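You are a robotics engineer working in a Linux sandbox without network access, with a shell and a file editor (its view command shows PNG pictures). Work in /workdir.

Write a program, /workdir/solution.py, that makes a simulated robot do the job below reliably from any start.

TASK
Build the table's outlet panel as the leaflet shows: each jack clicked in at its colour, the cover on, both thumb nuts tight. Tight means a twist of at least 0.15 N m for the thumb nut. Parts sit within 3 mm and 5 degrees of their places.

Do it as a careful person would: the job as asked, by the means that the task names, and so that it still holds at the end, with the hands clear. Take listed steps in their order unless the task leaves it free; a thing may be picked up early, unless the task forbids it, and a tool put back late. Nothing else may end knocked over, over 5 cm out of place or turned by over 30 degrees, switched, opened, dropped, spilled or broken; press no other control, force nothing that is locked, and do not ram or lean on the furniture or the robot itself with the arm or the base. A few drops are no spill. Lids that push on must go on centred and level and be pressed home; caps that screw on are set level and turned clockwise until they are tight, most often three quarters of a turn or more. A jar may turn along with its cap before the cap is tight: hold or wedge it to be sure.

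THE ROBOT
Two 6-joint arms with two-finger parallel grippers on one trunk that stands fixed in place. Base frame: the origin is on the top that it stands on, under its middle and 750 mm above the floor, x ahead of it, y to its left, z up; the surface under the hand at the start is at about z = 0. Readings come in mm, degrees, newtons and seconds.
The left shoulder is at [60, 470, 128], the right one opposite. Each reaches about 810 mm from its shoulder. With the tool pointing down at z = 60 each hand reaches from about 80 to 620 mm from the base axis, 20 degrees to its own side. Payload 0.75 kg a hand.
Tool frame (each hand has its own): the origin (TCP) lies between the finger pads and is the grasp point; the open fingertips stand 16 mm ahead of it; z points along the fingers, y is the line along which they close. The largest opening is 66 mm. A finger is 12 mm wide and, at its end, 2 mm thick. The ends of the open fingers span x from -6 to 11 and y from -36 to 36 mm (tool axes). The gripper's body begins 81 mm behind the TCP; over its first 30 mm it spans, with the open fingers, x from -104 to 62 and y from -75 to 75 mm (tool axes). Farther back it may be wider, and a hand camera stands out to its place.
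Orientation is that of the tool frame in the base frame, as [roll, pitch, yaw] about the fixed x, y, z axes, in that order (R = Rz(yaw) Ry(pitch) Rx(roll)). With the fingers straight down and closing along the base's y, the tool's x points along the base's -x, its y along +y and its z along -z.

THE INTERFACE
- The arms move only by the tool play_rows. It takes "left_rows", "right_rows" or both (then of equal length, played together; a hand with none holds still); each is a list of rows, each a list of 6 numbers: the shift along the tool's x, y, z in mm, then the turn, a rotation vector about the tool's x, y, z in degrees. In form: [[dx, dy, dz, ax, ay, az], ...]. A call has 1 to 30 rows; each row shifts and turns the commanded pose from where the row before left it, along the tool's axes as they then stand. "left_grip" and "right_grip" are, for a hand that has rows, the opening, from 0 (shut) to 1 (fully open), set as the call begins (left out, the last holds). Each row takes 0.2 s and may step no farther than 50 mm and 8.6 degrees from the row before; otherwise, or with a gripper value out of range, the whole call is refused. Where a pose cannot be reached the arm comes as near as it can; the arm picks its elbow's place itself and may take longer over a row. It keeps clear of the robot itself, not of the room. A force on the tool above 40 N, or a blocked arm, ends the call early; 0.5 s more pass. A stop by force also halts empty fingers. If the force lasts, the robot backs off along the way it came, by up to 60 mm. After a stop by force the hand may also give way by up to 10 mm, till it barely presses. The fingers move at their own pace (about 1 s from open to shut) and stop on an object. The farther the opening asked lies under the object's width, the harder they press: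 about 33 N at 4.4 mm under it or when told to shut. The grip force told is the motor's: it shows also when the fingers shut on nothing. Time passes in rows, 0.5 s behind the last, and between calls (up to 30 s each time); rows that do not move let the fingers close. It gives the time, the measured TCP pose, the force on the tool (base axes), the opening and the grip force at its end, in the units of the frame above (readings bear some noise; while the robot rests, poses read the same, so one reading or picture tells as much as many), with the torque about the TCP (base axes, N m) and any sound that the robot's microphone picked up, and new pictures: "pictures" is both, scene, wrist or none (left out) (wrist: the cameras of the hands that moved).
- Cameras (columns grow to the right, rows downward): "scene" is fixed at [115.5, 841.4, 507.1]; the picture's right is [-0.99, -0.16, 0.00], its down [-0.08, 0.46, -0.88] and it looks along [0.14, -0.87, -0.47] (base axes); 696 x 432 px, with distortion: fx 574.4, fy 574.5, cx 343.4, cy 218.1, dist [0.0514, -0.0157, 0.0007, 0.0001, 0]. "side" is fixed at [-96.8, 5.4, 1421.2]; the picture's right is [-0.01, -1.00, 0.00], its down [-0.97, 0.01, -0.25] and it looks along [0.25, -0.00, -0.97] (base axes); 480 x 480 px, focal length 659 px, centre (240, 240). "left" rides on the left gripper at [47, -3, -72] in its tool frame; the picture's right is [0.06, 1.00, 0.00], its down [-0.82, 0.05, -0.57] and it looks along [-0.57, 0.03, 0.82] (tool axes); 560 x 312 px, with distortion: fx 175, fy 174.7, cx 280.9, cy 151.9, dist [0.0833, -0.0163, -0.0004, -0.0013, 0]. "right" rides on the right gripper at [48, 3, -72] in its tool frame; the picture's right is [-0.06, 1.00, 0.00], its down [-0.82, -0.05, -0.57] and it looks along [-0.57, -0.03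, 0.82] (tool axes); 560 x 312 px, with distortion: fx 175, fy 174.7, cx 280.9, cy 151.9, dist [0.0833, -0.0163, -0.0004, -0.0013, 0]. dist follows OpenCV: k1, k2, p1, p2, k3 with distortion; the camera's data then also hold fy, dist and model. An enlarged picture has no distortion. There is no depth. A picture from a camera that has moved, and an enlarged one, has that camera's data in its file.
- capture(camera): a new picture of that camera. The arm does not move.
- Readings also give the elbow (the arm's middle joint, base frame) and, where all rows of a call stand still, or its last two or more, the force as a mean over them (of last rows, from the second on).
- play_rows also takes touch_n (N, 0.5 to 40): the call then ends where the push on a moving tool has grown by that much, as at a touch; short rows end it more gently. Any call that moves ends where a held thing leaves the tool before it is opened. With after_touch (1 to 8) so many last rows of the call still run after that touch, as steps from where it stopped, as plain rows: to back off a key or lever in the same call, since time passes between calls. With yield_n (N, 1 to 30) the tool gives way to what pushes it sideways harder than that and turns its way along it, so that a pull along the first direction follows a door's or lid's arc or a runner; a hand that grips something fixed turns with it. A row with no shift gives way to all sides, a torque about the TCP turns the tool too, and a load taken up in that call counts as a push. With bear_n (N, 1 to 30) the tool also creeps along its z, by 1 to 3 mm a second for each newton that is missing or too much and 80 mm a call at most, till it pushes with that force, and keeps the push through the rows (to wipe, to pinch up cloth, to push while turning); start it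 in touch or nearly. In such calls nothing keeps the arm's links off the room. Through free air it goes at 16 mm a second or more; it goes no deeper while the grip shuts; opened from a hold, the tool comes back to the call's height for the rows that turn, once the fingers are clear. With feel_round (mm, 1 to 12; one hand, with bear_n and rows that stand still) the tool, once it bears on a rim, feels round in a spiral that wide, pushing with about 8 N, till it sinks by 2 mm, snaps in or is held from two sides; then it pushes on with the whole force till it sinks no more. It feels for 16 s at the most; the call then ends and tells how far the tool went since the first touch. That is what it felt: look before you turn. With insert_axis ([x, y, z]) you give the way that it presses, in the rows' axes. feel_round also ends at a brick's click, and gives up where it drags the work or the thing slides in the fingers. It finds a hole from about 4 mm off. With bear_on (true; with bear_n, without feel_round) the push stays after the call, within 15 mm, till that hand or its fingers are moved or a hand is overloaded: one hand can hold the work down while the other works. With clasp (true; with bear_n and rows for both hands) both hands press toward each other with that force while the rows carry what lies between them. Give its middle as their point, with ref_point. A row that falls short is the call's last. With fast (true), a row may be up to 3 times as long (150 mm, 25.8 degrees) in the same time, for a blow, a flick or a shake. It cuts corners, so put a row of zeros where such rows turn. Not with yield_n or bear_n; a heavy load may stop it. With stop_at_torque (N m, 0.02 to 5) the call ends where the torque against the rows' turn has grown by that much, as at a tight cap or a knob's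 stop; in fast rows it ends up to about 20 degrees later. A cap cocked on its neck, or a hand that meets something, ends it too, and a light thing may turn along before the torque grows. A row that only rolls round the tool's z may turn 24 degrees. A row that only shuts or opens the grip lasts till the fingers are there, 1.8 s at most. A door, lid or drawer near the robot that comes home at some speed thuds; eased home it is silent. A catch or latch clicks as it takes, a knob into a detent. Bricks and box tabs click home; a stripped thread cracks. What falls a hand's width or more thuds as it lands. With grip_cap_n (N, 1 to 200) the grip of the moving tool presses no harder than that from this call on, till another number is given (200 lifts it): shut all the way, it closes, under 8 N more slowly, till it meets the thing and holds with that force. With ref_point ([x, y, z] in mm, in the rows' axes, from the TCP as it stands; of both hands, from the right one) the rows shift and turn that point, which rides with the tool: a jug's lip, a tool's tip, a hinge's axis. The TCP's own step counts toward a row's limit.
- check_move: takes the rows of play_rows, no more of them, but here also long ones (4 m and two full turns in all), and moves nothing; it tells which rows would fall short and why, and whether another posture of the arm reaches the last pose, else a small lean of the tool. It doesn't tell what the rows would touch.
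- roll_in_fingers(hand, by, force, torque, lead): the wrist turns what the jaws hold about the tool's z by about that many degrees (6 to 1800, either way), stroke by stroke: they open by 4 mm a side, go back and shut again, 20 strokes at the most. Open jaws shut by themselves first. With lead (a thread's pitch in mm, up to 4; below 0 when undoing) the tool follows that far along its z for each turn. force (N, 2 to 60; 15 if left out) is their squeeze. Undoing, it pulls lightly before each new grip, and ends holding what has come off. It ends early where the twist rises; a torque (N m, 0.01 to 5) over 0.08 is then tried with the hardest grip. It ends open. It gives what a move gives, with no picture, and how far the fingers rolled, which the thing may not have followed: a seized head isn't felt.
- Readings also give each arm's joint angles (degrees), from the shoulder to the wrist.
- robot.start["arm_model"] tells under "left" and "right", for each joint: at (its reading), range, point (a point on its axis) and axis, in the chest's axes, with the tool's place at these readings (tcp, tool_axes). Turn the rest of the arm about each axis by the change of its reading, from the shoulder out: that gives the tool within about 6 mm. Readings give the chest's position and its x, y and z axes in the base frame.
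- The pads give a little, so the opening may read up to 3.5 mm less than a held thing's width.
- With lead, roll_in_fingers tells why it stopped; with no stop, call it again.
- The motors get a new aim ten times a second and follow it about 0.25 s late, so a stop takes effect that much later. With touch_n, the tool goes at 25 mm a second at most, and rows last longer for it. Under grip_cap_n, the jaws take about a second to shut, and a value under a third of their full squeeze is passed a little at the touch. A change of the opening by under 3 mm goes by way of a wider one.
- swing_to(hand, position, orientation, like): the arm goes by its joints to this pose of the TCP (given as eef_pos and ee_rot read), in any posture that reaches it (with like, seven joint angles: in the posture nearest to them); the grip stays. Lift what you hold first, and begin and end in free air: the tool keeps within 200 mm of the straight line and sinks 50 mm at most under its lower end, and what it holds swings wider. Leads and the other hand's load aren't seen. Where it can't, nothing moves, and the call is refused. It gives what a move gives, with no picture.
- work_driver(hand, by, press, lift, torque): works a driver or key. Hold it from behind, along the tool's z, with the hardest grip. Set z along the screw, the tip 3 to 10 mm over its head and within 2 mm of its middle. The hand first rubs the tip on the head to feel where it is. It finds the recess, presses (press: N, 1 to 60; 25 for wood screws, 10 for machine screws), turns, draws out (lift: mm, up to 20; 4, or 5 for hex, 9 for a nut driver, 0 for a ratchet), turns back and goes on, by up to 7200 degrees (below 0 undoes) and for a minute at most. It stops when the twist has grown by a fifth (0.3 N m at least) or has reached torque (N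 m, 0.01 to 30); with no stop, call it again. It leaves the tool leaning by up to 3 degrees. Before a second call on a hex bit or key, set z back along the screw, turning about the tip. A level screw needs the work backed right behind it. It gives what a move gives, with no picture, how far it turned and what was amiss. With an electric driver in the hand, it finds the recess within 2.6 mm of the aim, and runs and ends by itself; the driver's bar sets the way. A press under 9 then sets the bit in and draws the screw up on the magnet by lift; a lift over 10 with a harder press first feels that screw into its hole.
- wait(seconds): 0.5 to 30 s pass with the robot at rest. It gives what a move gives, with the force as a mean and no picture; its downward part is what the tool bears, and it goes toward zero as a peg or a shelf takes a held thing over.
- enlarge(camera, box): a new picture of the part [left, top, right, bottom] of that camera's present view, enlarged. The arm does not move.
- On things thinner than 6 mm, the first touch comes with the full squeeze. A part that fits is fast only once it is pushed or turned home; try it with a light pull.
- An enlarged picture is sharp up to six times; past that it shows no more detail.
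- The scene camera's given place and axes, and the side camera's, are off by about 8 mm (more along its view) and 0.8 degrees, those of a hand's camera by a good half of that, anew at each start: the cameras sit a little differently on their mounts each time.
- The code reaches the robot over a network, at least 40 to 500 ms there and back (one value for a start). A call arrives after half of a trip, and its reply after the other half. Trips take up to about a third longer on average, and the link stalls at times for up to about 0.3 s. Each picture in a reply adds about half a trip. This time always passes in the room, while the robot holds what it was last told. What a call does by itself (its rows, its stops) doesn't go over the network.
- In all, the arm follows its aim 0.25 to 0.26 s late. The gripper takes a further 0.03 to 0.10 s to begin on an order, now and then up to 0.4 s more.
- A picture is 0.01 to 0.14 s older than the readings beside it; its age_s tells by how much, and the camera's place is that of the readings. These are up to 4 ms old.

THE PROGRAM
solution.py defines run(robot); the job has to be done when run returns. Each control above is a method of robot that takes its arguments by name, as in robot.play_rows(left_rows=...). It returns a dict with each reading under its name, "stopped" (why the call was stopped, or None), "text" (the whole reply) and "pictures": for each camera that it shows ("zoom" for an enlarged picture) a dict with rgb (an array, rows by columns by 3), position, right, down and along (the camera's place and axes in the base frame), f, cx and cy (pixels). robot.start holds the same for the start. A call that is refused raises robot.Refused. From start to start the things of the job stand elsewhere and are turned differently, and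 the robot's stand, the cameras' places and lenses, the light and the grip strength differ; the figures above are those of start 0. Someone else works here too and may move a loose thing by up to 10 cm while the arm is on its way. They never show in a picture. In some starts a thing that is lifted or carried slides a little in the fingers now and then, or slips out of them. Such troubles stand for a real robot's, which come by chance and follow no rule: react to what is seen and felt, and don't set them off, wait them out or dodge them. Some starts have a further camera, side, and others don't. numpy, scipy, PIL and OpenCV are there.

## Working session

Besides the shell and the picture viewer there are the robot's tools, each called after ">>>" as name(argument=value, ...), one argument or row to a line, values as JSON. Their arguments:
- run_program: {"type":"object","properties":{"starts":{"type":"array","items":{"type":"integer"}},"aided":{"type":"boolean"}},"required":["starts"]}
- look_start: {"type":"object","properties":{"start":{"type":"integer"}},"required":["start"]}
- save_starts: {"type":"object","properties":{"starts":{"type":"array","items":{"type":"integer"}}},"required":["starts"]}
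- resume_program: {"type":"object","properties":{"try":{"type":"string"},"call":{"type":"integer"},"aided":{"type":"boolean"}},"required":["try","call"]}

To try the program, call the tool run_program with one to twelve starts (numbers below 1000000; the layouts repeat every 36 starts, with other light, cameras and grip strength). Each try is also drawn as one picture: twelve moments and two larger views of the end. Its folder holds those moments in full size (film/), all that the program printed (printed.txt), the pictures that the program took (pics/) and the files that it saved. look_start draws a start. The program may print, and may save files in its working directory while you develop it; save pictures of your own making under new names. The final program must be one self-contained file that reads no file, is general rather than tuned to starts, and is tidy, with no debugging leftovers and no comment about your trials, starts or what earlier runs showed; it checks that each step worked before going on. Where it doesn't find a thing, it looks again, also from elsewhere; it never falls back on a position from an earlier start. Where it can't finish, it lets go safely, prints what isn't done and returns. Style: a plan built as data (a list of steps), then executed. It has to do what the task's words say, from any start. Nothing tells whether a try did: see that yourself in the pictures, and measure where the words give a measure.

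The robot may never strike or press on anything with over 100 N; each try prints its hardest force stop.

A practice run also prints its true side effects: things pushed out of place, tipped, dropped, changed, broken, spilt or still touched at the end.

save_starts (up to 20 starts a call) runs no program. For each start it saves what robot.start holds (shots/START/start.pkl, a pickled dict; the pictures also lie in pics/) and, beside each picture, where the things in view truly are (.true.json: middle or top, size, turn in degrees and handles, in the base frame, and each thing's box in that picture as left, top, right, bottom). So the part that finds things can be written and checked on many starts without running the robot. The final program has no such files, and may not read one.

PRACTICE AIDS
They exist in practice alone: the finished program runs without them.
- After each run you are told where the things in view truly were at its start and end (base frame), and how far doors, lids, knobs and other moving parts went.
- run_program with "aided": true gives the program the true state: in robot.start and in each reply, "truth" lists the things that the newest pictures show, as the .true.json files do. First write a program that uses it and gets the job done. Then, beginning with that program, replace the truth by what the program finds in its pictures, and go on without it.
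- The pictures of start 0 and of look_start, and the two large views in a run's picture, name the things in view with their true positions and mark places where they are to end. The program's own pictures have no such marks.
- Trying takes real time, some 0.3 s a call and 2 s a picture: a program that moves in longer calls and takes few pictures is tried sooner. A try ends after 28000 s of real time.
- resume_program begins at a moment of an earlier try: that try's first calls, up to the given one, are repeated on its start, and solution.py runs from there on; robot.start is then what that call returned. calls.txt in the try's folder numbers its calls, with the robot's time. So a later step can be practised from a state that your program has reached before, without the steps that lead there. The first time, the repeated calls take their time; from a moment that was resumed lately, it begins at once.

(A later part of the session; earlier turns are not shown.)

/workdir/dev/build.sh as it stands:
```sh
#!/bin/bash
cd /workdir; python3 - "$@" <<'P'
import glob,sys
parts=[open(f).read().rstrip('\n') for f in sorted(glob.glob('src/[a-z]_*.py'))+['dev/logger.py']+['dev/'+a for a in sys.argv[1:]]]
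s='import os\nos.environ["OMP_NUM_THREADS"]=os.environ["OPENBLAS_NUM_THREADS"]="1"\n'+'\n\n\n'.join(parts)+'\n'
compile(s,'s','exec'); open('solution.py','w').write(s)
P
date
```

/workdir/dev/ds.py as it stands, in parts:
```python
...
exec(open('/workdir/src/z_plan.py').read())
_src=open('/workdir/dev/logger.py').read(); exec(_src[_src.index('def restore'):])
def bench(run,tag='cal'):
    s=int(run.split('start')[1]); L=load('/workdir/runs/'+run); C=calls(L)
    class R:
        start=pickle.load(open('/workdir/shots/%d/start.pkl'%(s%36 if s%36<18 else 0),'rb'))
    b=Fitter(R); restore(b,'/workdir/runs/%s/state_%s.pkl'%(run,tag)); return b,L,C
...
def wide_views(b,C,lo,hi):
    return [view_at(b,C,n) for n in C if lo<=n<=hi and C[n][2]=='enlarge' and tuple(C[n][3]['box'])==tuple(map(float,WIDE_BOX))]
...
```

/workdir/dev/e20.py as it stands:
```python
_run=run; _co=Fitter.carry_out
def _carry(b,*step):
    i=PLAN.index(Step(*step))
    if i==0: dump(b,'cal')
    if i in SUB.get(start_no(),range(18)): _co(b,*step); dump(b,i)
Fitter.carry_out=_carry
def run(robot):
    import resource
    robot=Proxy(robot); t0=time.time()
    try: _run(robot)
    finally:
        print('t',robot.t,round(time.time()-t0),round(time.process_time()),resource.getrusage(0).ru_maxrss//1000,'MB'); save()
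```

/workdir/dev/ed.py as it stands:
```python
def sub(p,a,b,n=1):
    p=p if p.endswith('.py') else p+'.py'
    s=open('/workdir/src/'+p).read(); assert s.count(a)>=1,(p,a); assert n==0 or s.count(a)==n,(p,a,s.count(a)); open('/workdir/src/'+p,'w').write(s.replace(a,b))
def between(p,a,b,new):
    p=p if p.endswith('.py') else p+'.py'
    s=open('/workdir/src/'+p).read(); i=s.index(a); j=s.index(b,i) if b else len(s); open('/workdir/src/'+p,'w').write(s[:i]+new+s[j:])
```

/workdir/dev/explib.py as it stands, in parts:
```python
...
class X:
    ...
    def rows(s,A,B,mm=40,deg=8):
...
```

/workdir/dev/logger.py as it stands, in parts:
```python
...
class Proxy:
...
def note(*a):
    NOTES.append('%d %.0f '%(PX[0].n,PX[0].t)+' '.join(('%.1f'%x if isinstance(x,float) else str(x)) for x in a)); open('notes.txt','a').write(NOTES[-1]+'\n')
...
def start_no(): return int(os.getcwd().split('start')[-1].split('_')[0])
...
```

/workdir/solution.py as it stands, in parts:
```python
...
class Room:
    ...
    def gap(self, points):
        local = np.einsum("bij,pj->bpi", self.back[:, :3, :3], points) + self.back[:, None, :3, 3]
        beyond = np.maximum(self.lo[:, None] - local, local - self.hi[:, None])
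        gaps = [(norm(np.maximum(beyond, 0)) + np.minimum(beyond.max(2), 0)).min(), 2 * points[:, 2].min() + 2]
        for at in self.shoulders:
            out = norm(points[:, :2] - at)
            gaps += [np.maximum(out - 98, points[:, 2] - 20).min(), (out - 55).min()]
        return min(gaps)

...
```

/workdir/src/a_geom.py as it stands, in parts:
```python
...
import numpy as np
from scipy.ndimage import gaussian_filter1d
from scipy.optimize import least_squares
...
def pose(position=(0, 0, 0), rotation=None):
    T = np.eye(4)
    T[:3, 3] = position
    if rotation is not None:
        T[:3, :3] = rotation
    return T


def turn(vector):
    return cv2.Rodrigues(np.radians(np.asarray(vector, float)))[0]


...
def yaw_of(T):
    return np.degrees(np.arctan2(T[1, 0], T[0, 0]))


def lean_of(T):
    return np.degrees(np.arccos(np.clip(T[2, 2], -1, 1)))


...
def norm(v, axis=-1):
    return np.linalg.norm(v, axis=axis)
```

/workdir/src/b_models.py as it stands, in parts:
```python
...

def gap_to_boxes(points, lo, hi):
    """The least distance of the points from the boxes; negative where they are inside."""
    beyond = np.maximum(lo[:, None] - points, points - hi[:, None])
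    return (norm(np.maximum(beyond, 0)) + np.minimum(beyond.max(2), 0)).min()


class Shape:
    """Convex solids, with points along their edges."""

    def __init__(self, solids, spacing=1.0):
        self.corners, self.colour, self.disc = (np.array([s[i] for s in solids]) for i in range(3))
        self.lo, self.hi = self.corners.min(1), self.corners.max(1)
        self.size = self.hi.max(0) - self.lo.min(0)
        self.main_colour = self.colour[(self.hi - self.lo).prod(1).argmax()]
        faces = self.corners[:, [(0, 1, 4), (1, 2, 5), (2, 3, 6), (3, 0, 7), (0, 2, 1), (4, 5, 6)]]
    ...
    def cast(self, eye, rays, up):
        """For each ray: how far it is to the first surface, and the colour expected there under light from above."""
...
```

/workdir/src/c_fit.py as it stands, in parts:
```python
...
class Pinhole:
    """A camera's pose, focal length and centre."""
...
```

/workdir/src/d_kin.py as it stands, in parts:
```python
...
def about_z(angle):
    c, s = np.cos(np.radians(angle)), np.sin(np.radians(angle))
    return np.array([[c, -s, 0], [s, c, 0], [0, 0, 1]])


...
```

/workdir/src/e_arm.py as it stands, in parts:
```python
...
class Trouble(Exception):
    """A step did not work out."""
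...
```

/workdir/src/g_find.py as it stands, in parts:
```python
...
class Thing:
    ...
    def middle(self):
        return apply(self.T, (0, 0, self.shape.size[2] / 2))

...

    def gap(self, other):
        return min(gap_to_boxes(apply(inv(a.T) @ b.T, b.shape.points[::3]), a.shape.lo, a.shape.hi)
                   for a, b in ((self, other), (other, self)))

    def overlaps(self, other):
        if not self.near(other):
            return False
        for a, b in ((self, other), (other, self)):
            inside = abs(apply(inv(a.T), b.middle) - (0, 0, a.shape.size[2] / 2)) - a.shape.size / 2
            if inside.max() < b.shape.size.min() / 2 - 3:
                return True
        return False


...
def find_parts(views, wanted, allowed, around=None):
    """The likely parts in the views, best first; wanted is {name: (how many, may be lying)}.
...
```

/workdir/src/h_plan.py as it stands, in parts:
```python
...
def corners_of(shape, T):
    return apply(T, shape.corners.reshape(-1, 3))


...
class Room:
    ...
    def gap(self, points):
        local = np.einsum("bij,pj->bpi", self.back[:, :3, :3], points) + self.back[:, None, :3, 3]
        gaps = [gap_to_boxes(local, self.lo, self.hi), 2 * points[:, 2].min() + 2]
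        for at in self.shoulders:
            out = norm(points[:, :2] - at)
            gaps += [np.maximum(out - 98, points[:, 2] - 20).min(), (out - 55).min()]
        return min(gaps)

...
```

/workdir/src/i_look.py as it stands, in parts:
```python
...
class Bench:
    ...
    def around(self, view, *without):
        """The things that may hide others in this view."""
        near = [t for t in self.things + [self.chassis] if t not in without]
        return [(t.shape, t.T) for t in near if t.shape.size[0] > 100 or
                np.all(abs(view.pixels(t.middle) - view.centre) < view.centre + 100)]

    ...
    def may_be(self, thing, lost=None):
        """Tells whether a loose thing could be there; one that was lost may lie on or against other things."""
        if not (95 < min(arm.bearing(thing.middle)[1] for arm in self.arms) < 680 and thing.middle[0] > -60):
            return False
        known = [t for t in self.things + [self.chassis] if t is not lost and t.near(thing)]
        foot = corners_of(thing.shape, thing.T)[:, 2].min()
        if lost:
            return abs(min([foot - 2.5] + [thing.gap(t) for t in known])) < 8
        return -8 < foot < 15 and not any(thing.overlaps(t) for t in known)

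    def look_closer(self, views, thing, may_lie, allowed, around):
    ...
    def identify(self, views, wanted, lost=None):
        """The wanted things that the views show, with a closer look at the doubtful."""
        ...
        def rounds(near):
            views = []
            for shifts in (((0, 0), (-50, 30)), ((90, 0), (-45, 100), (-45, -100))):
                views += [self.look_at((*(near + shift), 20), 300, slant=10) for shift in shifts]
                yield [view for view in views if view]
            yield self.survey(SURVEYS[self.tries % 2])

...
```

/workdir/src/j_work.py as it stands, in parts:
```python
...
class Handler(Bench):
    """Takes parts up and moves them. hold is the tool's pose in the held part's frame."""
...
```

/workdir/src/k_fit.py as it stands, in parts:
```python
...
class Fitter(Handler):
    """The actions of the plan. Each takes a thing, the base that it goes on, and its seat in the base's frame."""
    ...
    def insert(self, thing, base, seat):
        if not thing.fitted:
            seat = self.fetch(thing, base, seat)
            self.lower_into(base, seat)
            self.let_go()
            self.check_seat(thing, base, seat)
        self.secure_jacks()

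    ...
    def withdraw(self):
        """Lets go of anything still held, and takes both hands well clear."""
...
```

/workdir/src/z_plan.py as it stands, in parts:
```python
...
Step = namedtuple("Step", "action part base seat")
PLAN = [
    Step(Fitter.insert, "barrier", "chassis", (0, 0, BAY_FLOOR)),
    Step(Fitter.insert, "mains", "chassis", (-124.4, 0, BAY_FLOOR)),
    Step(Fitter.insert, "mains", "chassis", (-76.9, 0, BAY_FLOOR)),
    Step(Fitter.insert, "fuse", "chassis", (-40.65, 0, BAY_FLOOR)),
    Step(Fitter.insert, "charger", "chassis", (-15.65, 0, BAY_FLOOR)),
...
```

```bash
cd /workdir/dev; cat > /tmp/e1.py <<'E'
import sys; sys.path.insert(0,'/workdir/dev')
from ed import *
between('b_models','def gap_to_boxes','class Shape:','')
sub('h_plan','''        gaps = [gap_to_boxes(local, self.lo, self.hi), 2 * points[:, 2].min() + 2]
''','''        beyond = np.maximum(self.lo[:, None] - local, local - self.hi[:, None])
        gaps = [(norm(np.maximum(beyond, 0)) + np.minimum(beyond.max(2), 0)).min(), 2 * points[:, 2].min() + 2]
''')
between('g_find','    def gap(self, other):','    def overlaps','''    def rests_on(self, others):
        """Tells whether the table or the others bear it, without its reaching far into them."""
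        far, side = 5000.0, np.arange(-0.5, 0.5, 3 / norm(self.shape.size)) * norm(self.shape.size)
        grid, x, y = np.stack(np.meshgrid(side, side), -1).reshape(-1, 2), *self.middle[:2]
        under = Pinhole(pose((x, y, -far)), far, 0).cast([(self.shape, self.T)], grid)[0] - far
        ground = far - Pinhole(pose((x, y, far), turn((180, 0, 0))), far, 0).cast([(t.shape, t.T) for t in others], grid * (1, -1))[0]
        under, ground = under.reshape(len(side), -1), np.maximum(ground, 2.5).reshape(len(side), -1)
        return (maximum_filter(under, 3) - ground).min() > -8 and (minimum_filter(under, 3) - ground).min() < 8

''')
sub('a_geom','from scipy.ndimage import gaussian_filter1d','from scipy.ndimage import gaussian_filter1d, maximum_filter, minimum_filter')
sub('i_look','''        foot = corners_of(thing.shape, thing.T)[:, 2].min()
        if lost:
            return abs(min([foot - 2.5] + [thing.gap(t) for t in known])) < 8
        return -8 < foot < 15 and not any(thing.overlaps(t) for t in known)
''','''        if lost:
            return thing.rests_on(known)
        return -8 < corners_of(thing.shape, thing.T)[:, 2].min() < 15 and not any(thing.overlaps(t) for t in known)
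''')
E
python3 /tmp/e1.py; cat > t88.py <<'E'
from ds import *
import time
b,L,C=bench('021_start9','7'); lost=[t for t in b.things if t.name=='black carrier'][0]
V=wide_views(b,C,482,486); t0=time.time()
_c=confirm
def confirm(views,view,name,T,around):
    t=_c(views,view,name,T,around); r=Thing(name,T)
    print(view.n,r.middle,round(lean_of(T)),round(yaw_of(T)),'->',t.middle,round(lean_of(t.T)),round(yaw_of(t.T)),t.askew,round(t.score,2),b.may_be(t,lost)); return t
F=find_parts(V,{lost.name:(1,True)},lambda t:b.may_be(t,lost),lambda v:b.around(v,lost)); print(time.time()-t0)
for t in F: print(t.middle,round(lean_of(t.T)),t.askew,round(t.score,2))
E
python3 t88.py
```

```text
45.98559355735779
[415.66 102.35  20.29] 14 True 0.73
[331.91  90.03  59.94] 87 True 0.7
```

```bash
cd /workdir/dev; cat > /tmp/e1.py <<'E'
import sys; sys.path.insert(0,'/workdir/dev')
from ed import *
sub('g_find','''        return (maximum_filter(under, 3) - ground).min() > -8 and (minimum_filter(under, 3) - ground).min() < 8
''','''        borne = grid[(minimum_filter(under, 3) - ground).ravel() < 8]
        steady = all(np.any(borne @ about_z(a)[:2, 0] > -3) for a in range(0, 360, 30))
        return steady and (maximum_filter(under, 3) - ground).min() > -8
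''')
E
python3 /tmp/e1.py; sed -i 's/^_c=confirm/import vis\n_c=confirm/; s/^F=find_parts/vis.confirm=confirm\nF=find_parts/' t88.py;  python3 t88.py
```

```text
483 [331.44  87.18  41.5 ] 90 0 -> [328.99  88.89  39.15] 87 -2 True 0.62 False
483 [331.24  95.21  43.  ] 90 -90 -> [327.95  88.61  34.2 ] 87 -45 True 0.67 True
483 [331.44  87.18  41.5 ] 90 180 -> [333.75  87.86  52.56] 90 178 True 0.55 False
483 [331.44  87.18  41.5 ] 90 90 -> [328.33  83.44  41.53] 90 88 False 0.47 False
483 [329.71  87.52  43.  ] 90 0 -> [328.42  84.98  43.22] 90 -96 False 0.46 False
483 [331.44  87.18  41.5 ] 90 -90 -> [327.97  83.52  45.09] 89 -92 True 0.47 False
483 [331.24  95.21  43.  ] 90 90 -> [327.84  92.5   37.1 ] 102 -77 True 0.42 True
483 [331.44  94.97  41.5 ] 90 0 -> [324.5   88.93  37.27] 87 -3 True 0.59 True
483 [329.71  87.52  43.  ] 90 180 -> [328.35  85.01  43.11] 90 -96 False 0.37 False
483 [416.57 103.31  20.8 ] 180 90 -> [414.73 102.01  20.16] 159 92 True 0.56 True
483 [416.57 103.31  20.8 ] 180 -90 -> [414.53 102.04  21.06] 155 -88 True 0.56 True
483 [406.33 101.6   20.8 ] 180 90 -> [414.36 102.2   21.43] 155 92 True 0.52 True
483 [406.33 101.6   20.8 ] 180 -90 -> [414.26 102.03  21.42] 159 -88 True 0.54 True
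483 [416.57 103.31  20.8 ] 180 180 -> [405.86 103.47  42.73] 166 -177 True 0.55 False
483 [416.57 103.31  20.8 ] 180 0 -> [404.37 103.15  43.36] 170 3 True 0.44 False
483 [406.33 101.6   20.8 ] 180 0 -> [404.87 103.33  27.12] 180 3 False 0.43 True
483 [406.33 101.6   20.8 ] 180 180 -> [405.77 102.17  43.08] 166 -177 True 0.52 False
483 [416.57 101.6   20.8 ] 0 -90 -> [415.66 102.35  20.29] 14 -88 True 0.73 True
483 [416.57 101.6   20.8 ] 0 90 -> [415.71 102.06  20.74] 13 92 True 0.49 True
483 [331.79  86.57  38.8 ] 0 -90 -> [330.86  83.21  39.  ] 0 -92 False 0.29 True
483 [331.79  86.57  38.8 ] 0 180 -> [334.34  84.25  29.68] 8 178 True 0.3 False
483 [414.53 101.87  23.5 ] 90 -90 -> [410.27 102.24  17.2 ] 75 -87 True 0.41 False
483 [383.53 101.36  43.  ] 90 -80 -> [385.38 105.52  43.79] 90 -103 False 0.19 False
483 [384.38 101.2   41.5 ] 90 -80 -> [389.22 102.3   40.57] 99 -86 True 0.32 False
483 [383.53 101.36  43.  ] 90 -170 -> [385.57 102.02  42.22] 90 130 False 0.28 False
483 [415.05 120.19  25.  ] 90 180 -> [413.51 120.8   24.75] 90 -76 False 0.26 True
483 [383.53 101.36  43.  ] 90 100 -> [372.04 102.48  53.9 ] 93 -75 True 0.28 False
483 [415.05 120.19  25.  ] 90 0 -> [411.64 120.62  24.29] 90 -18 False 0.29 True
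483 [384.38 101.2   41.5 ] 90 100 -> [385.23 100.44  41.71] 90 89 False 0.25 False
483 [383.53 101.36  43.  ] 90 10 -> [384.16 101.71  43.65] 90 84 False 0.27 True
483 [413.39 102.01  25.  ] 90 0 -> [411.79 102.45  27.59] 90 -6 False 0.42 True
483 [331.79  86.57  38.8 ] 0 0 -> [332.37  84.6   37.02] 0 -2 False 0.26 True
483 [331.79  88.16  38.8 ] 180 0 -> [331.99  84.91  27.5 ] 178 -2 True 0.44 False
483 [331.79  88.16  38.8 ] 180 180 -> [330.95  86.48  31.14] 175 178 True 0.37 True
483 [331.79  94.53  38.8 ] 0 -90 -> [331.24  90.    39.75] 0 -94 False 0.24 True
483 [331.79  88.16  38.8 ] 180 90 -> [331.08  83.94  42.93] 179 88 False 0.36 True
483 [331.79  88.16  38.8 ] 180 -90 -> [331.08  83.96  43.04] 179 -92 False 0.36 True
483 [376.35  99.3   38.8 ] 180 10 -> [376.22 100.46  38.58] 180 8 False 0.18 True
483 [376.35  99.3   38.8 ] 180 -170 -> [375.99  99.38  39.27] 180 -169 False 0.17 True
483 [406.33 101.6   20.8 ] 0 90 -> [415.42 102.4   21.11] 13 92 True 0.5 True
483 [406.33 101.6   20.8 ] 0 0 -> [405.85 102.2   37.24] 10 3 True 0.35 False
483 [331.79  94.53  38.8 ] 0 180 -> [330.67  87.68  39.6 ] 0 180 False 0.19 True
52.75492453575134
[415.66 102.35  20.29] 14 True 0.73
[327.95  88.61  34.2 ] 87 True 0.67
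```

```bash
cd /workdir/dev; cat > /tmp/e1.py <<'E'
import sys; sys.path.insert(0,'/workdir/dev')
from ed import *
between('i_look','''        for views in rounds(thing.middle[:2]):''','    def tell_ends','''        seen = []
        for views in rounds(thing.middle[:2]):
            seen += self.identify(views, {thing.name: (1, thing.name != "cover")}, thing)
            if any(t.score > 0.74 for t in seen):
                break
        if not seen:
            raise Trouble(f"the {thing.name} was not found")
        best = max(seen, key=lambda t: t.score)
        thing.T, thing.askew, thing.fitted = best.T, best.askew, False

''')
E
python3 /tmp/e1.py
cat > e25.py <<'E'
# drops injected: DROP={start:[step indices]}
_hover=Handler.hover; ARM=[False]; DONE=set(); CUR=[None]; RNG=np.random.default_rng(int(time.time()))
def _h(self,T,height):
    if CUR[0] in DROP.get(start_no(),()) and CUR[0] not in DONE: ARM[0]=self.grasp.width
    try: return _hover(self,T,height)
    finally: ARM[0]=False
Handler.hover=_h
_co2=Fitter.carry_out
def _c2(b,*step):
    CUR[0]=PLAN.index(Step(*step))
    try: _co2(b,*step)
    except Trouble as t: print('GAVE UP',CUR[0],t); note('GAVEUP',t); b.withdraw()
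Fitter.carry_out=_c2
_ga=Proxy.__getattr__
def _g(s,name):
    f=_ga(s,name)
    if name!='play_rows': return f
    def g(**k):
        hand='left' if 'left_rows' in k else 'right'; rows=k[hand+'_rows']
        if not ARM[0] or len(rows)<7: return f(**k)
        w=ARM[0]; ARM[0]=False; DONE.add(CUR[0]); n=int(RNG.integers(1,len(rows)-3))
        f(**{hand+'_rows':rows[:n]}); f(**{hand+'_rows':rows[n:n+2],hand+'_grip':min(1,(w+12)/66)})
        r=f(**{hand+'_rows':[[0.0]*6],hand+'_grip':0.0}); note('DROPPED',CUR[0],r[hand+'_eef_pos'])
        return {**r,'stopped':'the thing left the tool (injected)'}
    return g
Proxy.__getattr__=_g
E
cat > sub.py <<'E'
SUB={9:[0,3,8,12,13,14],11:[4,7,9,13,14],13:[5,8,11,12],14:[6,8,12,15,16],10:[1,8,11,12,13],12:[1,2,13,14,7,10],6:[1,2,4,15,17],7:[13,14,15,16,17]}
DROP={9:[0,3],11:[4,7],13:[5,11],14:[6,15,16],10:[1,8,13],12:[2,10,14],6:[4,15,17],7:[16]}
E
cat sum.py; ./build.sh e20.py e25.py sub.py
```

```text
import sys,re,glob
for d in sorted(glob.glob('/workdir/runs/%s_start*'%sys.argv[1]),key=lambda d:int(d.split('start')[1])):
    out=[]; ev=[]
    for l in open(d+'/notes.txt'):
        w=l.split()
        if len(w)<3: continue
        if w[2]=='ROUTE':
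            m=re.match(r'(.*) (left|right) (-?\d+) (\S+) (-?\d+) (True|False)',' '.join(w[3:])); out.append('%s:%s%s%s'%(m[1].replace(' ','')[:3]+('J' if 'jack' in m[1] else ''),m[2][0],m[3].strip('-'),'' if m[6]=='True' else '~'))
        elif w[2]=='down': out[-1]+={'True':'+','False':'x','None':'?'}[w[-1]]
        elif w[2]=='PRESS': out[-1]+='P'
        elif w[2]=='twist': out[-1]+='!' if 'torque' in l else '.'
        elif w[2]=='TROUBLE': out.append('<%s %s>'%(w[0],' '.join(w[3:])[:70]))
        elif w[2]=='FAIL': out.append('FAIL')
        elif w[2]=='reply' and 'torque grew' not in l and "'snap')]" not in l: out.append('{%s %s}'%(w[0],' '.join(w[4:])[:80]))
    print(d.split('start')[1]+':',' '.join(o for o in out if not re.fullmatch(r'\w+:[lr](0|5|10)[+~]',o)))
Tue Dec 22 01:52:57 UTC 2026
```

>>> run_program(
  starts=[6,7,9,10,11,12,13,14],
)

```text
start 6: the program ran to its end; ended at 2775 s after 2031 calls; force stops 0; side effects: none; picture: runs/026_start6/film.png
truly, at the start (base frame, mm): outlet chassis middle [398.0, -22.0, 27.0], turned -95.0 degrees; mains module middle [469.0, 326.0, 23.0], turned -136.0 degrees; jack carrier middle [319.0, 297.0, 23.0], turned -175.0 degrees; video module middle [510.0, 72.0, 18.0], turned -15.0 degrees; jack carrier middle [384.0, 364.0, 23.0], turned -90.0 degrees; fuse module middle [490.0, 241.0, 23.0], turned -174.0 degrees; mains module middle [76.0, 263.0, 18.0], turned 104.0 degrees; blank module middle [202.0, 226.0, 18.0], turned 65.0 degrees; charger module middle [206.0, 175.0, 18.0], turned -76.0 degrees; barrier middle [305.0, 224.0, 21.0], turned -90.0 degrees; end block middle [219.0, -209.0, 16.0], turned -180.0 degrees; end block middle [460.0, -458.0, 16.0], turned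 -152.0 degrees; outlet cover middle [291.0, -31.0, 12.0], turned -91.0 degrees; data jack middle [300.0, -351.0, 18.0], turned -90.0 degrees; data jack middle [300.0, -267.0, 18.0], turned -90.0 degrees; data jack middle [333.0, -472.0, 13.0], turned 5.0 degrees
truly, at the end (base frame, mm): outlet chassis middle [394.0, -21.0, 27.0], turned -94.0 degrees; mains module middle [403.0, 103.0, 26.0], turned 86.0 degrees; jack carrier middle [319.0, 297.0, 23.0], turned -175.0 degrees; video module middle [510.0, 72.0, 18.0], turned -15.0 degrees; jack carrier middle [384.0, 364.0, 23.0], turned -90.0 degrees; fuse module middle [490.0, 241.0, 23.0], turned -174.0 degrees; mains module middle [400.0, 56.0, 26.0], turned 86.0 degrees; blank module middle [202.0, 226.0, 18.0], turned 65.0 degrees; charger module middle [171.0, -1.0, 21.0], turned 0.0 degrees; barrier middle [305.0, 224.0, 21.0], turned -90.0 degrees; end block middle [219.0, -209.0, 16.0], turned -180.0 degrees; end block middle [460.0, -458.0, 16.0], turned -152.0 degrees; outlet cover middle [394.0, -21.0, 31.0], turned 86.0 degrees; data jack middle [300.0, -351.0, 18.0], turned -90.0 degrees; data jack middle [300.0, -267.0, 18.0], turned -90.0 degrees; data jack middle [333.0, -472.0, 13.0], turned 5.0 degrees
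Trouble: the left arm was stopped: the thing left the tool (injected).
Trouble: the charger is not where it was expected.
Trouble: the left arm was stopped: out of reach.
Trouble: the left arm was stopped: out of reach.
Trouble: the left arm was stopped: out of reach.
Trouble: the left arm was stopped: out of reach.
Trouble: the left arm was stopped: out of reach.
Trouble: the left arm was stopped: out of reach.
Trouble: the charger could not be brought within reach.
GAVE UP 4 the charger could not be fitted
Trouble: the right arm was stopped: the thing left the tool (injected).
Trouble: the right arm was stopped: the thing left the tool (injected).
The outlet panel is built.
t 2775.1 8382 3058 329 MB

start 7: the program ran to its end; ended at 4572 s after 3037 calls; force stops 0; side effects: none; picture: runs/026_start7/film.png
truly, at the start (base frame, mm): outlet chassis middle [337.0, -70.0, 27.0], turned -87.0 degrees; mains module middle [509.0, 367.0, 18.0], turned 164.0 degrees; jack carrier middle [498.0, 256.0, 18.0], turned 90.0 degrees; video module middle [386.0, 262.0, 23.0], turned 0.0 degrees; jack carrier middle [330.0, 320.0, 23.0], turned -90.0 degrees; fuse module middle [148.0, 110.0, 18.0], turned -50.0 degrees; mains module middle [311.0, 190.0, 23.0], turned 171.0 degrees; blank module middle [155.0, 349.0, 18.0], turned -166.0 degrees; charger module middle [134.0, 174.0, 18.0], turned -164.0 degrees; barrier middle [250.0, 180.0, 21.0], turned -90.0 degrees; end block middle [460.0, -147.0, 16.0], turned -114.0 degrees; end block middle [427.0, -442.0, 21.0], turned 82.0 degrees; outlet cover middle [227.0, -74.0, 12.0], turned -91.0 degrees; data jack middle [279.0, -392.0, 18.0], turned -14.0 degrees; data jack middle [116.0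, -259.0, 13.0], turned -137.0 degrees; data jack middle [215.0, -515.0, 13.0], turned 82.0 degrees
truly, at the end (base frame, mm): outlet chassis middle [334.0, -70.0, 27.0], turned -88.0 degrees; mains module middle [509.0, 367.0, 18.0], turned 164.0 degrees; jack carrier middle [498.0, 256.0, 18.0], turned 90.0 degrees; video module middle [386.0, 262.0, 23.0], turned 0.0 degrees; jack carrier middle [330.0, 320.0, 23.0], turned -90.0 degrees; fuse module middle [148.0, 110.0, 18.0], turned -50.0 degrees; mains module middle [311.0, 190.0, 23.0], turned 171.0 degrees; blank module middle [155.0, 349.0, 18.0], turned -166.0 degrees; charger module middle [134.0, 174.0, 18.0], turned -164.0 degrees; barrier middle [250.0, 180.0, 21.0], turned -90.0 degrees; end block middle [341.0, -238.0, 24.0], turned 92.0 degrees; end block middle [327.0, 98.0, 24.0], turned -88.0 degrees; outlet cover middle [334.0, -69.0, 31.0], turned -88.0 degrees; data jack middle [279.0, -392.0, 18.0], turned -14.0 degrees; data jack middle [116.0, -259.0, 13.0], turned -137.0 degrees; data jack middle [215.0, -515.0, 13.0], turned 82.0 degrees
Trouble: the end block could not be brought within reach.
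Trouble: the end block could not be brought within reach.
Trouble: the end block is not where it was expected.
Trouble: the right arm was stopped: the thing left the tool (injected).
Trouble: the nut is not where it was expected.
Trouble: the nut was not found.
Trouble: the nut was not found.
Trouble: the nut was not found.
Trouble: the nut was not found.
Trouble: the nut was not found.
Trouble: the nut was not found.
Trouble: the nut was not found.
Trouble: the nut was not found.
GAVE UP 17 the nut could not be fitted
The outlet panel is built.
t 4571.6 6865 1547 513 MB

start 9: the program ran to its end; ended at 4746 s after 4438 calls; force stops 0; side effects: none; picture: runs/026_start9/film.png
truly, at the start (base frame, mm): outlet chassis middle [349.0, -80.0, 27.0], turned -92.0 degrees; mains module middle [310.0, 256.0, 23.0], turned -62.0 degrees; jack carrier middle [237.0, 230.0, 23.0], turned -161.0 degrees; video module middle [139.0, 89.0, 18.0], turned -90.0 degrees; jack carrier middle [502.0, 169.0, 18.0], turned -34.0 degrees; fuse module middle [125.0, 29.0, 18.0], turned 115.0 degrees; mains module middle [330.0, 180.0, 23.0], turned -90.0 degrees; blank module middle [67.0, 210.0, 18.0], turned -176.0 degrees; charger module middle [118.0, 241.0, 18.0], turned 151.0 degrees; barrier middle [250.0, 180.0, 21.0], turned -90.0 degrees; end block middle [48.0, -348.0, 16.0], turned -48.0 degrees; end block middle [245.0, -529.0, 16.0], turned -25.0 degrees; outlet cover middle [242.0, -78.0, 12.0], turned -90.0 degrees; data jack middle [250.0, -401.0, 18.0], turned -90.0 degrees; data jack middle [53.0, -194.0, 13.0], turned -176.0 degrees; data jack middle [392.0, -532.0, 13.0], turned -60.0 degrees
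truly, at the end (base frame, mm): outlet chassis middle [349.0, -80.0, 27.0], turned -92.0 degrees; mains module middle [310.0, 256.0, 23.0], turned -62.0 degrees; jack carrier middle [237.0, 230.0, 23.0], turned -161.0 degrees; video module middle [139.0, 89.0, 18.0], turned -90.0 degrees; jack carrier middle [345.0, -179.0, 26.0], turned -92.0 degrees; fuse module middle [350.0, -41.0, 27.0], turned 88.0 degrees; mains module middle [330.0, 181.0, 23.0], turned -91.0 degrees; blank module middle [67.0, 210.0, 18.0], turned -176.0 degrees; charger module middle [118.0, 241.0, 18.0], turned 151.0 degrees; barrier middle [349.0, -80.0, 24.0], turned -92.0 degrees; end block middle [150.0, 2.0, 16.0], turned 0.0 degrees; end block middle [342.0, -248.0, 24.0], turned 88.0 degrees; outlet cover middle [242.0, -78.0, 12.0], turned -90.0 degrees; data jack middle [250.0, -401.0, 18.0], turned -90.0 degrees; data jack middle [53.0, -194.0, 13.0], turned -176.0 degrees; data jack middle [392.0, -532.0, 13.0], turned -60.0 degrees
Trouble: the left arm was stopped: the thing left the tool (injected).
Trouble: the barrier is not in its seat.
Trouble: the right arm was stopped: the thing left the tool (injected).
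Trouble: the left arm was stopped: stopped in row 5 (left hand): the held thing left the tool; the commanded pose is now the measured one.
Trouble: the green jack could not be brought within reach.
Trouble: the green jack is not where it was expected.
Trouble: the green jack was not found.
Trouble: the end block could not be brought within reach.
Trouble: the chassis is not where it was.
Trouble: the chassis is not where it was.
Trouble: the chassis is not where it was.
Trouble: the chassis is not where it was.
Trouble: the chassis is not where it was.
Trouble: the chassis is not where it was.
Trouble: the chassis is not where it was.
Trouble: the chassis is not where it was.
GAVE UP 14 the end block could not be fitted
The outlet panel is built.
t 4746.0 11988 5244 391 MB

start 10: the program ran to its end; ended at 4943 s after 7293 calls; force stops 0; side effects: none; picture: runs/026_start10/film.png
truly, at the start (base frame, mm): outlet chassis middle [384.0, -22.0, 27.0], turned -89.0 degrees; mains module middle [460.0, 370.0, 23.0], turned -90.0 degrees; jack carrier middle [356.0, 326.0, 23.0], turned 92.0 degrees; video module middle [206.0, -37.0, 18.0], turned 27.0 degrees; jack carrier middle [291.0, 343.0, 23.0], turned -57.0 degrees; fuse module middle [468.0, 242.0, 23.0], turned -143.0 degrees; mains module middle [201.0, 164.0, 18.0], turned 96.0 degrees; blank module middle [205.0, 355.0, 18.0], turned -21.0 degrees; charger module middle [128.0, 267.0, 18.0], turned 176.0 degrees; barrier middle [300.0, 230.0, 21.0], turned -90.0 degrees; end block middle [497.0, -173.0, 16.0], turned 10.0 degrees; end block middle [443.0, -472.0, 16.0], turned 115.0 degrees; outlet cover middle [290.0, -20.0, 12.0], turned -90.0 degrees; data jack middle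 [164.0, -355.0, 13.0], turned -123.0 degrees; data jack middle [270.0, -272.0, 18.0], turned 107.0 degrees; data jack middle [221.0, -461.0, 13.0], turned 106.0 degrees
truly, at the end (base frame, mm): outlet chassis middle [384.0, -22.0, 27.0], turned -89.0 degrees; mains module middle [460.0, 370.0, 23.0], turned -90.0 degrees; jack carrier middle [356.0, 326.0, 23.0], turned 92.0 degrees; video module middle [206.0, -37.0, 18.0], turned 27.0 degrees; jack carrier middle [137.0, -2.0, 18.0], turned 90.0 degrees; fuse module middle [468.0, 242.0, 23.0], turned -142.0 degrees; mains module middle [331.0, 115.0, 36.0], turned -152.0 degrees; blank module middle [205.0, 355.0, 18.0], turned -21.0 degrees; charger module middle [128.0, 267.0, 18.0], turned 176.0 degrees; barrier middle [300.0, 230.0, 21.0], turned -90.0 degrees; end block middle [389.0, -190.0, 24.0], turned -89.0 degrees; end block middle [443.0, -472.0, 16.0], turned 115.0 degrees; outlet cover middle [290.0, -20.0, 12.0], turned -90.0 degrees; data jack middle [164.0, -355.0, 13.0], turned -123.0 degrees; data jack middle [270.0, -272.0, 18.0], turned 107.0 degrees; data jack middle [197.0, 56.0, 13.0], turned 135.0 degrees
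Trouble: the left arm was stopped: the thing left the tool (injected).
Trouble: the mains is not where it was expected.
Trouble: the mains is not where it was expected.
Trouble: the mains is not where it was expected.
Trouble: the mains is not where it was expected.
Trouble: the mains is not where it was expected.
Trouble: the mains is not where it was expected.
Trouble: the mains is not where it was expected.
Trouble: the mains is not where it was expected.
GAVE UP 1 the mains could not be fitted
Trouble: the left arm was stopped: the thing left the tool (injected).
Trouble: the black carrier could not be brought within reach.
Trouble: the black carrier could not be brought within reach.
Trouble: the black carrier could not be brought within reach.
Trouble: the black carrier could not be brought within reach.
Trouble: the black carrier could not be brought within reach.
Trouble: the black carrier could not be brought within reach.
Trouble: the black carrier could not be brought within reach.
Trouble: the black carrier could not be brought within reach.
GAVE UP 8 the black carrier could not be fitted
Trouble: the chassis is not where it was.
Trouble: the chassis is not where it was.
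Trouble: the chassis is not where it was.
Trouble: the chassis is not where it was.
Trouble: the chassis is not where it was.
Trouble: the chassis is not where it was.
Trouble: the chassis is not where it was.
Trouble: the chassis is not where it was.
Trouble: the chassis is not where it was.
GAVE UP 11 the blue jack could not be fitted
Trouble: the chassis is not where it was.
Trouble: the chassis is not where it was.
Trouble: the chassis is not where it was.
Trouble: the chassis is not where it was.
Trouble: the chassis is not where it was.
Trouble: the chassis is not where it was.
Trouble: the chassis is not where it was.
Trouble: the chassis is not where it was.
Trouble: the chassis is not where it was.
GAVE UP 12 the green jack could not be fitted
Trouble: the right arm was stopped: the thing left the tool (injected).
The outlet panel is built.
t 4943.1 6631 1066 321 MB

start 11: the program ran to its end; ended at 3365 s after 5443 calls; force stops 0; side effects: none; picture: runs/026_start11/film.png
truly, at the start (base frame, mm): outlet chassis middle [376.0, -32.0, 27.0], turned -90.0 degrees; mains module middle [378.0, 373.0, 23.0], turned 97.0 degrees; jack carrier middle [538.0, 290.0, 18.0], turned 5.0 degrees; video module middle [156.0, 306.0, 18.0], turned 51.0 degrees; jack carrier middle [301.0, 295.0, 23.0], turned -47.0 degrees; fuse module middle [477.0, 347.0, 23.0], turned -44.0 degrees; mains module middle [474.0, 97.0, 18.0], turned -7.0 degrees; blank module middle [300.0, 370.0, 23.0], turned -90.0 degrees; charger module middle [181.0, 219.0, 18.0], turned 30.0 degrees; barrier middle [300.0, 230.0, 21.0], turned -90.0 degrees; end block middle [489.0, -78.0, 16.0], turned 105.0 degrees; end block middle [111.0, -338.0, 16.0],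 turned 156.0 degrees; outlet cover middle [283.0, -21.0, 12.0], turned -89.0 degrees; data jack middle [239.0, -366.0, 9.0], turned 90.0 degrees; data jack middle [208.0, -232.0, 13.0], turned -143.0 degrees; data jack middle [314.0, -409.0, 18.0], turned -89.0 degrees
truly, at the end (base frame, mm): outlet chassis middle [376.0, -32.0, 27.0], turned -90.0 degrees; mains module middle [378.0, 373.0, 23.0], turned 98.0 degrees; jack carrier middle [377.0, -83.0, 26.0], turned -90.0 degrees; video module middle [156.0, 306.0, 18.0], turned 51.0 degrees; jack carrier middle [301.0, 295.0, 23.0], turned -47.0 degrees; fuse module middle [477.0, 347.0, 23.0], turned -44.0 degrees; mains module middle [474.0, 97.0, 18.0], turned -7.0 degrees; blank module middle [300.0, 370.0, 23.0], turned -90.0 degrees; charger module middle [376.0, -17.0, 26.0], turned 90.0 degrees; barrier middle [300.0, 230.0, 21.0], turned -90.0 degrees; end block middle [377.0, -200.0, 24.0], turned -90.0 degrees; end block middle [376.0, 136.0, 24.0], turned 90.0 degrees; outlet cover middle [283.0, -21.0, 12.0], turned -89.0 degrees; data jack middle [380.0, -72.0, 40.0], turned -90.0 degrees; data jack middle [208.0, -232.0, 13.0], turned -143.0 degrees; data jack middle [314.0, -409.0, 18.0], turned -89.0 degrees
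Trouble: the left arm was stopped: the thing left the tool (injected).
Trouble: the left arm was stopped: the thing left the tool (injected).
Trouble: the white carrier could not be brought within reach.
Trouble: the white carrier could not be brought within reach.
Trouble: the white carrier could not be brought within reach.
Trouble: the white carrier could not be brought within reach.
Trouble: the white carrier could not be brought within reach.
Trouble: the end block does not go in.
Trouble: the right arm was stopped: stopped in row 7 (right hand): the held thing left the tool; the commanded pose is now the measured one.
The outlet panel is built.
t 3364.5 5857 1080 277 MB

start 12: the program ran to its end; ended at 5049 s after 8330 calls; force stops 0; side effects: none; picture: runs/026_start12/film.png
truly, at the start (base frame, mm): outlet chassis middle [401.0, -61.0, 27.0], turned -90.0 degrees; mains module middle [184.0, 365.0, 18.0], turned -163.0 degrees; jack carrier middle [161.0, 117.0, 18.0], turned 30.0 degrees; video module middle [379.0, 299.0, 23.0], turned 149.0 degrees; jack carrier middle [87.0, 203.0, 18.0], turned -170.0 degrees; fuse module middle [291.0, 297.0, 23.0], turned 7.0 degrees; mains module middle [374.0, 170.0, 23.0], turned -175.0 degrees; blank module middle [209.0, 248.0, 18.0], turned -6.0 degrees; charger module middle [304.0, 215.0, 23.0], turned -79.0 degrees; barrier middle [300.0, 180.0, 21.0], turned -90.0 degrees; end block middle [208.0, -289.0, 16.0], turned 124.0 degrees; end block middle [207.0, -523.0, 16.0], turned -96.0 degrees; outlet cover middle [294.0, -66.0, 12.0], turned -95.0 degrees; data jack middle [300.0, -401.0, 18.0], turned -90.0 degrees; data jack middle [333.0, -343.0, 18.0], turned 42.0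 degrees; data jack middle [327.0, -450.0, 18.0], turned 121.0 degrees
truly, at the end (base frame, mm): outlet chassis middle [401.0, -61.0, 27.0], turned -90.0 degrees; mains module middle [402.0, 15.0, 26.0], turned -90.0 degrees; jack carrier middle [401.0, -113.0, 26.0], turned -90.0 degrees; video module middle [379.0, 299.0, 23.0], turned 149.0 degrees; jack carrier middle [87.0, 203.0, 18.0], turned -170.0 degrees; fuse module middle [291.0, 297.0, 23.0], turned 7.0 degrees; mains module middle [402.0, 62.0, 26.0], turned 90.0 degrees; blank module middle [209.0, 248.0, 18.0], turned -6.0 degrees; charger module middle [304.0, 215.0, 23.0], turned -79.0 degrees; barrier middle [300.0, 180.0, 21.0], turned -90.0 degrees; end block middle [169.0, 0.0, 16.0], turned 180.0 degrees; end block middle [402.0, -229.0, 24.0], turned 90.0 degrees; outlet cover middle [294.0, -66.0, 12.0], turned -95.0 degrees; data jack middle [300.0, -401.0, 18.0], turned -90.0 degrees; data jack middle [404.0, -124.0, 40.0], turned 91.0 degrees; data jack middle [327.0, -450.0, 18.0], turned 121.0 degrees
Trouble: the left arm was stopped: the thing left the tool (injected).
Trouble: the right arm was stopped: the thing left the tool (injected).
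Trouble: the yellow jack is not where it was expected.
Trouble: the end block does not go in.
Trouble: the right arm was stopped: the thing left the tool (injected).
Trouble: the end block could not be brought within reach.
Trouble: the end block could not be brought within reach.
Trouble: the end block could not be brought within reach.
Trouble: the end block could not be brought within reach.
Trouble: the end block could not be brought within reach.
Trouble: the end block could not be brought within reach.
Trouble: the end block could not be brought within reach.
Trouble: the end block could not be brought within reach.
GAVE UP 14 the end block could not be fitted
The outlet panel is built.
t 5048.7 8153 1708 331 MB

start 13: the program ran to its end; ended at 2057 s after 2138 calls; force stops 0; side effects: none; picture: runs/026_start13/film.png
truly, at the start (base frame, mm): outlet chassis middle [361.0, -165.0, 27.0], turned -85.0 degrees; mains module middle [145.0, 46.0, 18.0], turned 140.0 degrees; jack carrier middle [324.0, 197.0, 23.0], turned 56.0 degrees; video module middle [383.0, 164.0, 23.0], turned 165.0 degrees; jack carrier middle [498.0, 228.0, 18.0], turned 10.0 degrees; fuse module middle [493.0, 165.0, 18.0], turned -73.0 degrees; mains module middle [311.0, 123.0, 23.0], turned 157.0 degrees; blank module middle [250.0, 220.0, 23.0], turned -90.0 degrees; charger module middle [114.0, 198.0, 18.0], turned 30.0 degrees; barrier middle [250.0, 80.0, 21.0], turned -90.0 degrees; end block middle [357.0, -442.0, 21.0], turned 103.0 degrees; end block middle [509.0, -469.0, 16.0], turned 45.0 degrees; outlet cover middle [243.0, -168.0, 12.0], turned -93.0 degrees; data jack middle [250.0, -501.0, 18.0], turned -90.0 degrees; data jack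 middle [180.0, -367.0, 13.0], turned -180.0 degrees; data jack middle [265.0, -631.0, 13.0], turned 130.0 degrees
truly, at the end (base frame, mm): outlet chassis middle [361.0, -165.0, 27.0], turned -85.0 degrees; mains module middle [145.0, 46.0, 18.0], turned 140.0 degrees; jack carrier middle [324.0, 197.0, 23.0], turned 56.0 degrees; video module middle [363.0, -181.0, 26.0], turned -85.0 degrees; jack carrier middle [371.0, -264.0, 26.0], turned -85.0 degrees; fuse module middle [493.0, 165.0, 18.0], turned -73.0 degrees; mains module middle [311.0, 123.0, 23.0], turned 157.0 degrees; blank module middle [250.0, 220.0, 23.0], turned -90.0 degrees; charger module middle [114.0, 198.0, 18.0], turned 30.0 degrees; barrier middle [250.0, 79.0, 21.0], turned -90.0 degrees; end block middle [357.0, -442.0, 21.0], turned 103.0 degrees; end block middle [509.0, -469.0, 16.0], turned 45.0 degrees; outlet cover middle [243.0, -168.0, 12.0], turned -93.0 degrees; data jack middle [250.0, -501.0, 18.0], turned -90.0 degrees; data jack middle [180.0, -367.0, 13.0], turned -180.0 degrees; data jack middle [373.0, -253.0, 40.0], turned 95.0 degrees
Trouble: the left arm was stopped: the thing left the tool (injected).
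Trouble: the video could not be brought within reach.
Trouble: the left arm was stopped: stopped in row 2 (left hand): the held thing left the tool; the commanded pose is now the measured one.
Trouble: the right arm was stopped: the thing left the tool (injected).
Trouble: the fingers did not close on the blue jack.
Trouble: the right arm was stopped: out of reach.
Trouble: the right arm was stopped: out of reach.
Trouble: the right arm was stopped: out of reach.
Trouble: the right arm was stopped: out of reach.
Trouble: the right arm was stopped: out of reach.
Trouble: the right arm was stopped: out of reach.
Trouble: the right arm was stopped: out of reach.
Trouble: the right arm was stopped: out of reach.
Trouble: the right arm was stopped: out of reach.
GAVE UP 12 the green jack could not be fitted
The outlet panel is built.
t 2056.7 3422 756 254 MB

start 14: the program ran to its end; ended at 4982 s after 3536 calls; force stops 0; side effects: none; picture: runs/026_start14/film.png
truly, at the start (base frame, mm): outlet chassis middle [350.0, -70.0, 27.0], turned -90.0 degrees; mains module middle [347.0, 320.0, 23.0], turned -152.0 degrees; jack carrier middle [440.0, 25.0, 18.0], turned 14.0 degrees; video module middle [139.0, -21.0, 18.0], turned 1.0 degrees; jack carrier middle [158.0, 284.0, 18.0], turned -74.0 degrees; fuse module middle [293.0, 256.0, 23.0], turned -81.0 degrees; mains module middle [169.0, -136.0, 18.0], turned -99.0 degrees; blank module middle [132.0, 184.0, 18.0], turned 177.0 degrees; charger module middle [173.0, 91.0, 18.0], turned -57.0 degrees; barrier middle [255.0, 178.0, 21.0], turned -89.0 degrees; end block middle [487.0, -349.0, 16.0], turned 28.0 degrees; end block middle [95.0, -235.0, 16.0], turned -29.0 degrees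; outlet cover middle [249.0, -80.0, 12.0], turned -89.0 degrees; data jack middle [280.0, -411.0, 18.0], turned 139.0 degrees; data jack middle [223.0, -326.0, 18.0], turned 163.0 degrees; data jack middle [295.0, -522.0, 13.0], turned -24.0 degrees
truly, at the end (base frame, mm): outlet chassis middle [352.0, -64.0, 27.0], turned -89.0 degrees; mains module middle [347.0, 320.0, 23.0], turned -152.0 degrees; jack carrier middle [440.0, 25.0, 18.0], turned 14.0 degrees; video module middle [139.0, -21.0, 18.0], turned 1.0 degrees; jack carrier middle [354.0, -163.0, 27.0], turned -90.0 degrees; fuse module middle [293.0, 256.0, 23.0], turned -81.0 degrees; mains module middle [169.0, -136.0, 18.0], turned -99.0 degrees; blank module middle [57.0, 29.0, 11.0], turned -142.0 degrees; charger module middle [175.0, 92.0, 18.0], turned -57.0 degrees; barrier middle [255.0, 178.0, 21.0], turned -89.0 degrees; end block middle [487.0, -349.0, 16.0], turned 28.0 degrees; end block middle [95.0, -235.0, 16.0], turned -29.0 degrees; outlet cover middle [359.0, -51.0, 42.0], turned -90.0 degrees; data jack middle [280.0, -411.0, 18.0], turned 139.0 degrees; data jack middle [223.0, -326.0, 18.0], turned 163.0 degrees; data jack middle [295.0, -522.0, 13.0], turned -24.0 degrees
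Trouble: the left arm was stopped: the thing left the tool (injected).
Trouble: the blank is not where it was expected.
Trouble: the blank is not where it was expected.
Trouble: the blank is not where it was expected.
Trouble: the blank is not where it was expected.
Trouble: the blank is not where it was expected.
Trouble: the blank is not where it was expected.
Trouble: the blank is not where it was expected.
Trouble: the blank is not where it was expected.
GAVE UP 6 the blank could not be fitted
Trouble: the black carrier is not where it was expected.
Trouble: the left arm was stopped: stopped in row 2 (left hand): the held thing left the tool; the commanded pose is now the measured one.
Trouble: the black carrier could not be brought within reach.
Trouble: the black carrier is not where it was expected.
Trouble: the right arm was stopped: the thing left the tool (injected).
Trouble: the cover was not found.
Trouble: the cover is not where it was expected.
Trouble: the cover is not where it was expected.
Trouble: the cover is not where it was expected.
Trouble: there is no way to take the cover.
Trouble: the cover is not where it was expected.
Trouble: there is no way to take the cover.
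Trouble: the cover is not where it was expected.
GAVE UP 15 the cover could not be fitted
Trouble: the right arm was stopped: the thing left the tool (injected).
Trouble: the nut is not where it was expected.
Trouble: the nut missed its stud and may sit crooked in the fingers.
Trouble: the nut missed its stud and may sit crooked in the fingers.
Trouble: the nut missed its stud and may sit crooked in the fingers.
Trouble: the nut does not go in.
Trouble: the nut missed its stud and may sit crooked in the fingers.
Trouble: the nut does not go in.
Trouble: the nut missed its stud and may sit crooked in the fingers.
GAVE UP 16 the nut could not be fitted
The outlet panel is built.
t 4981.6 8558 2338 496 MB
```

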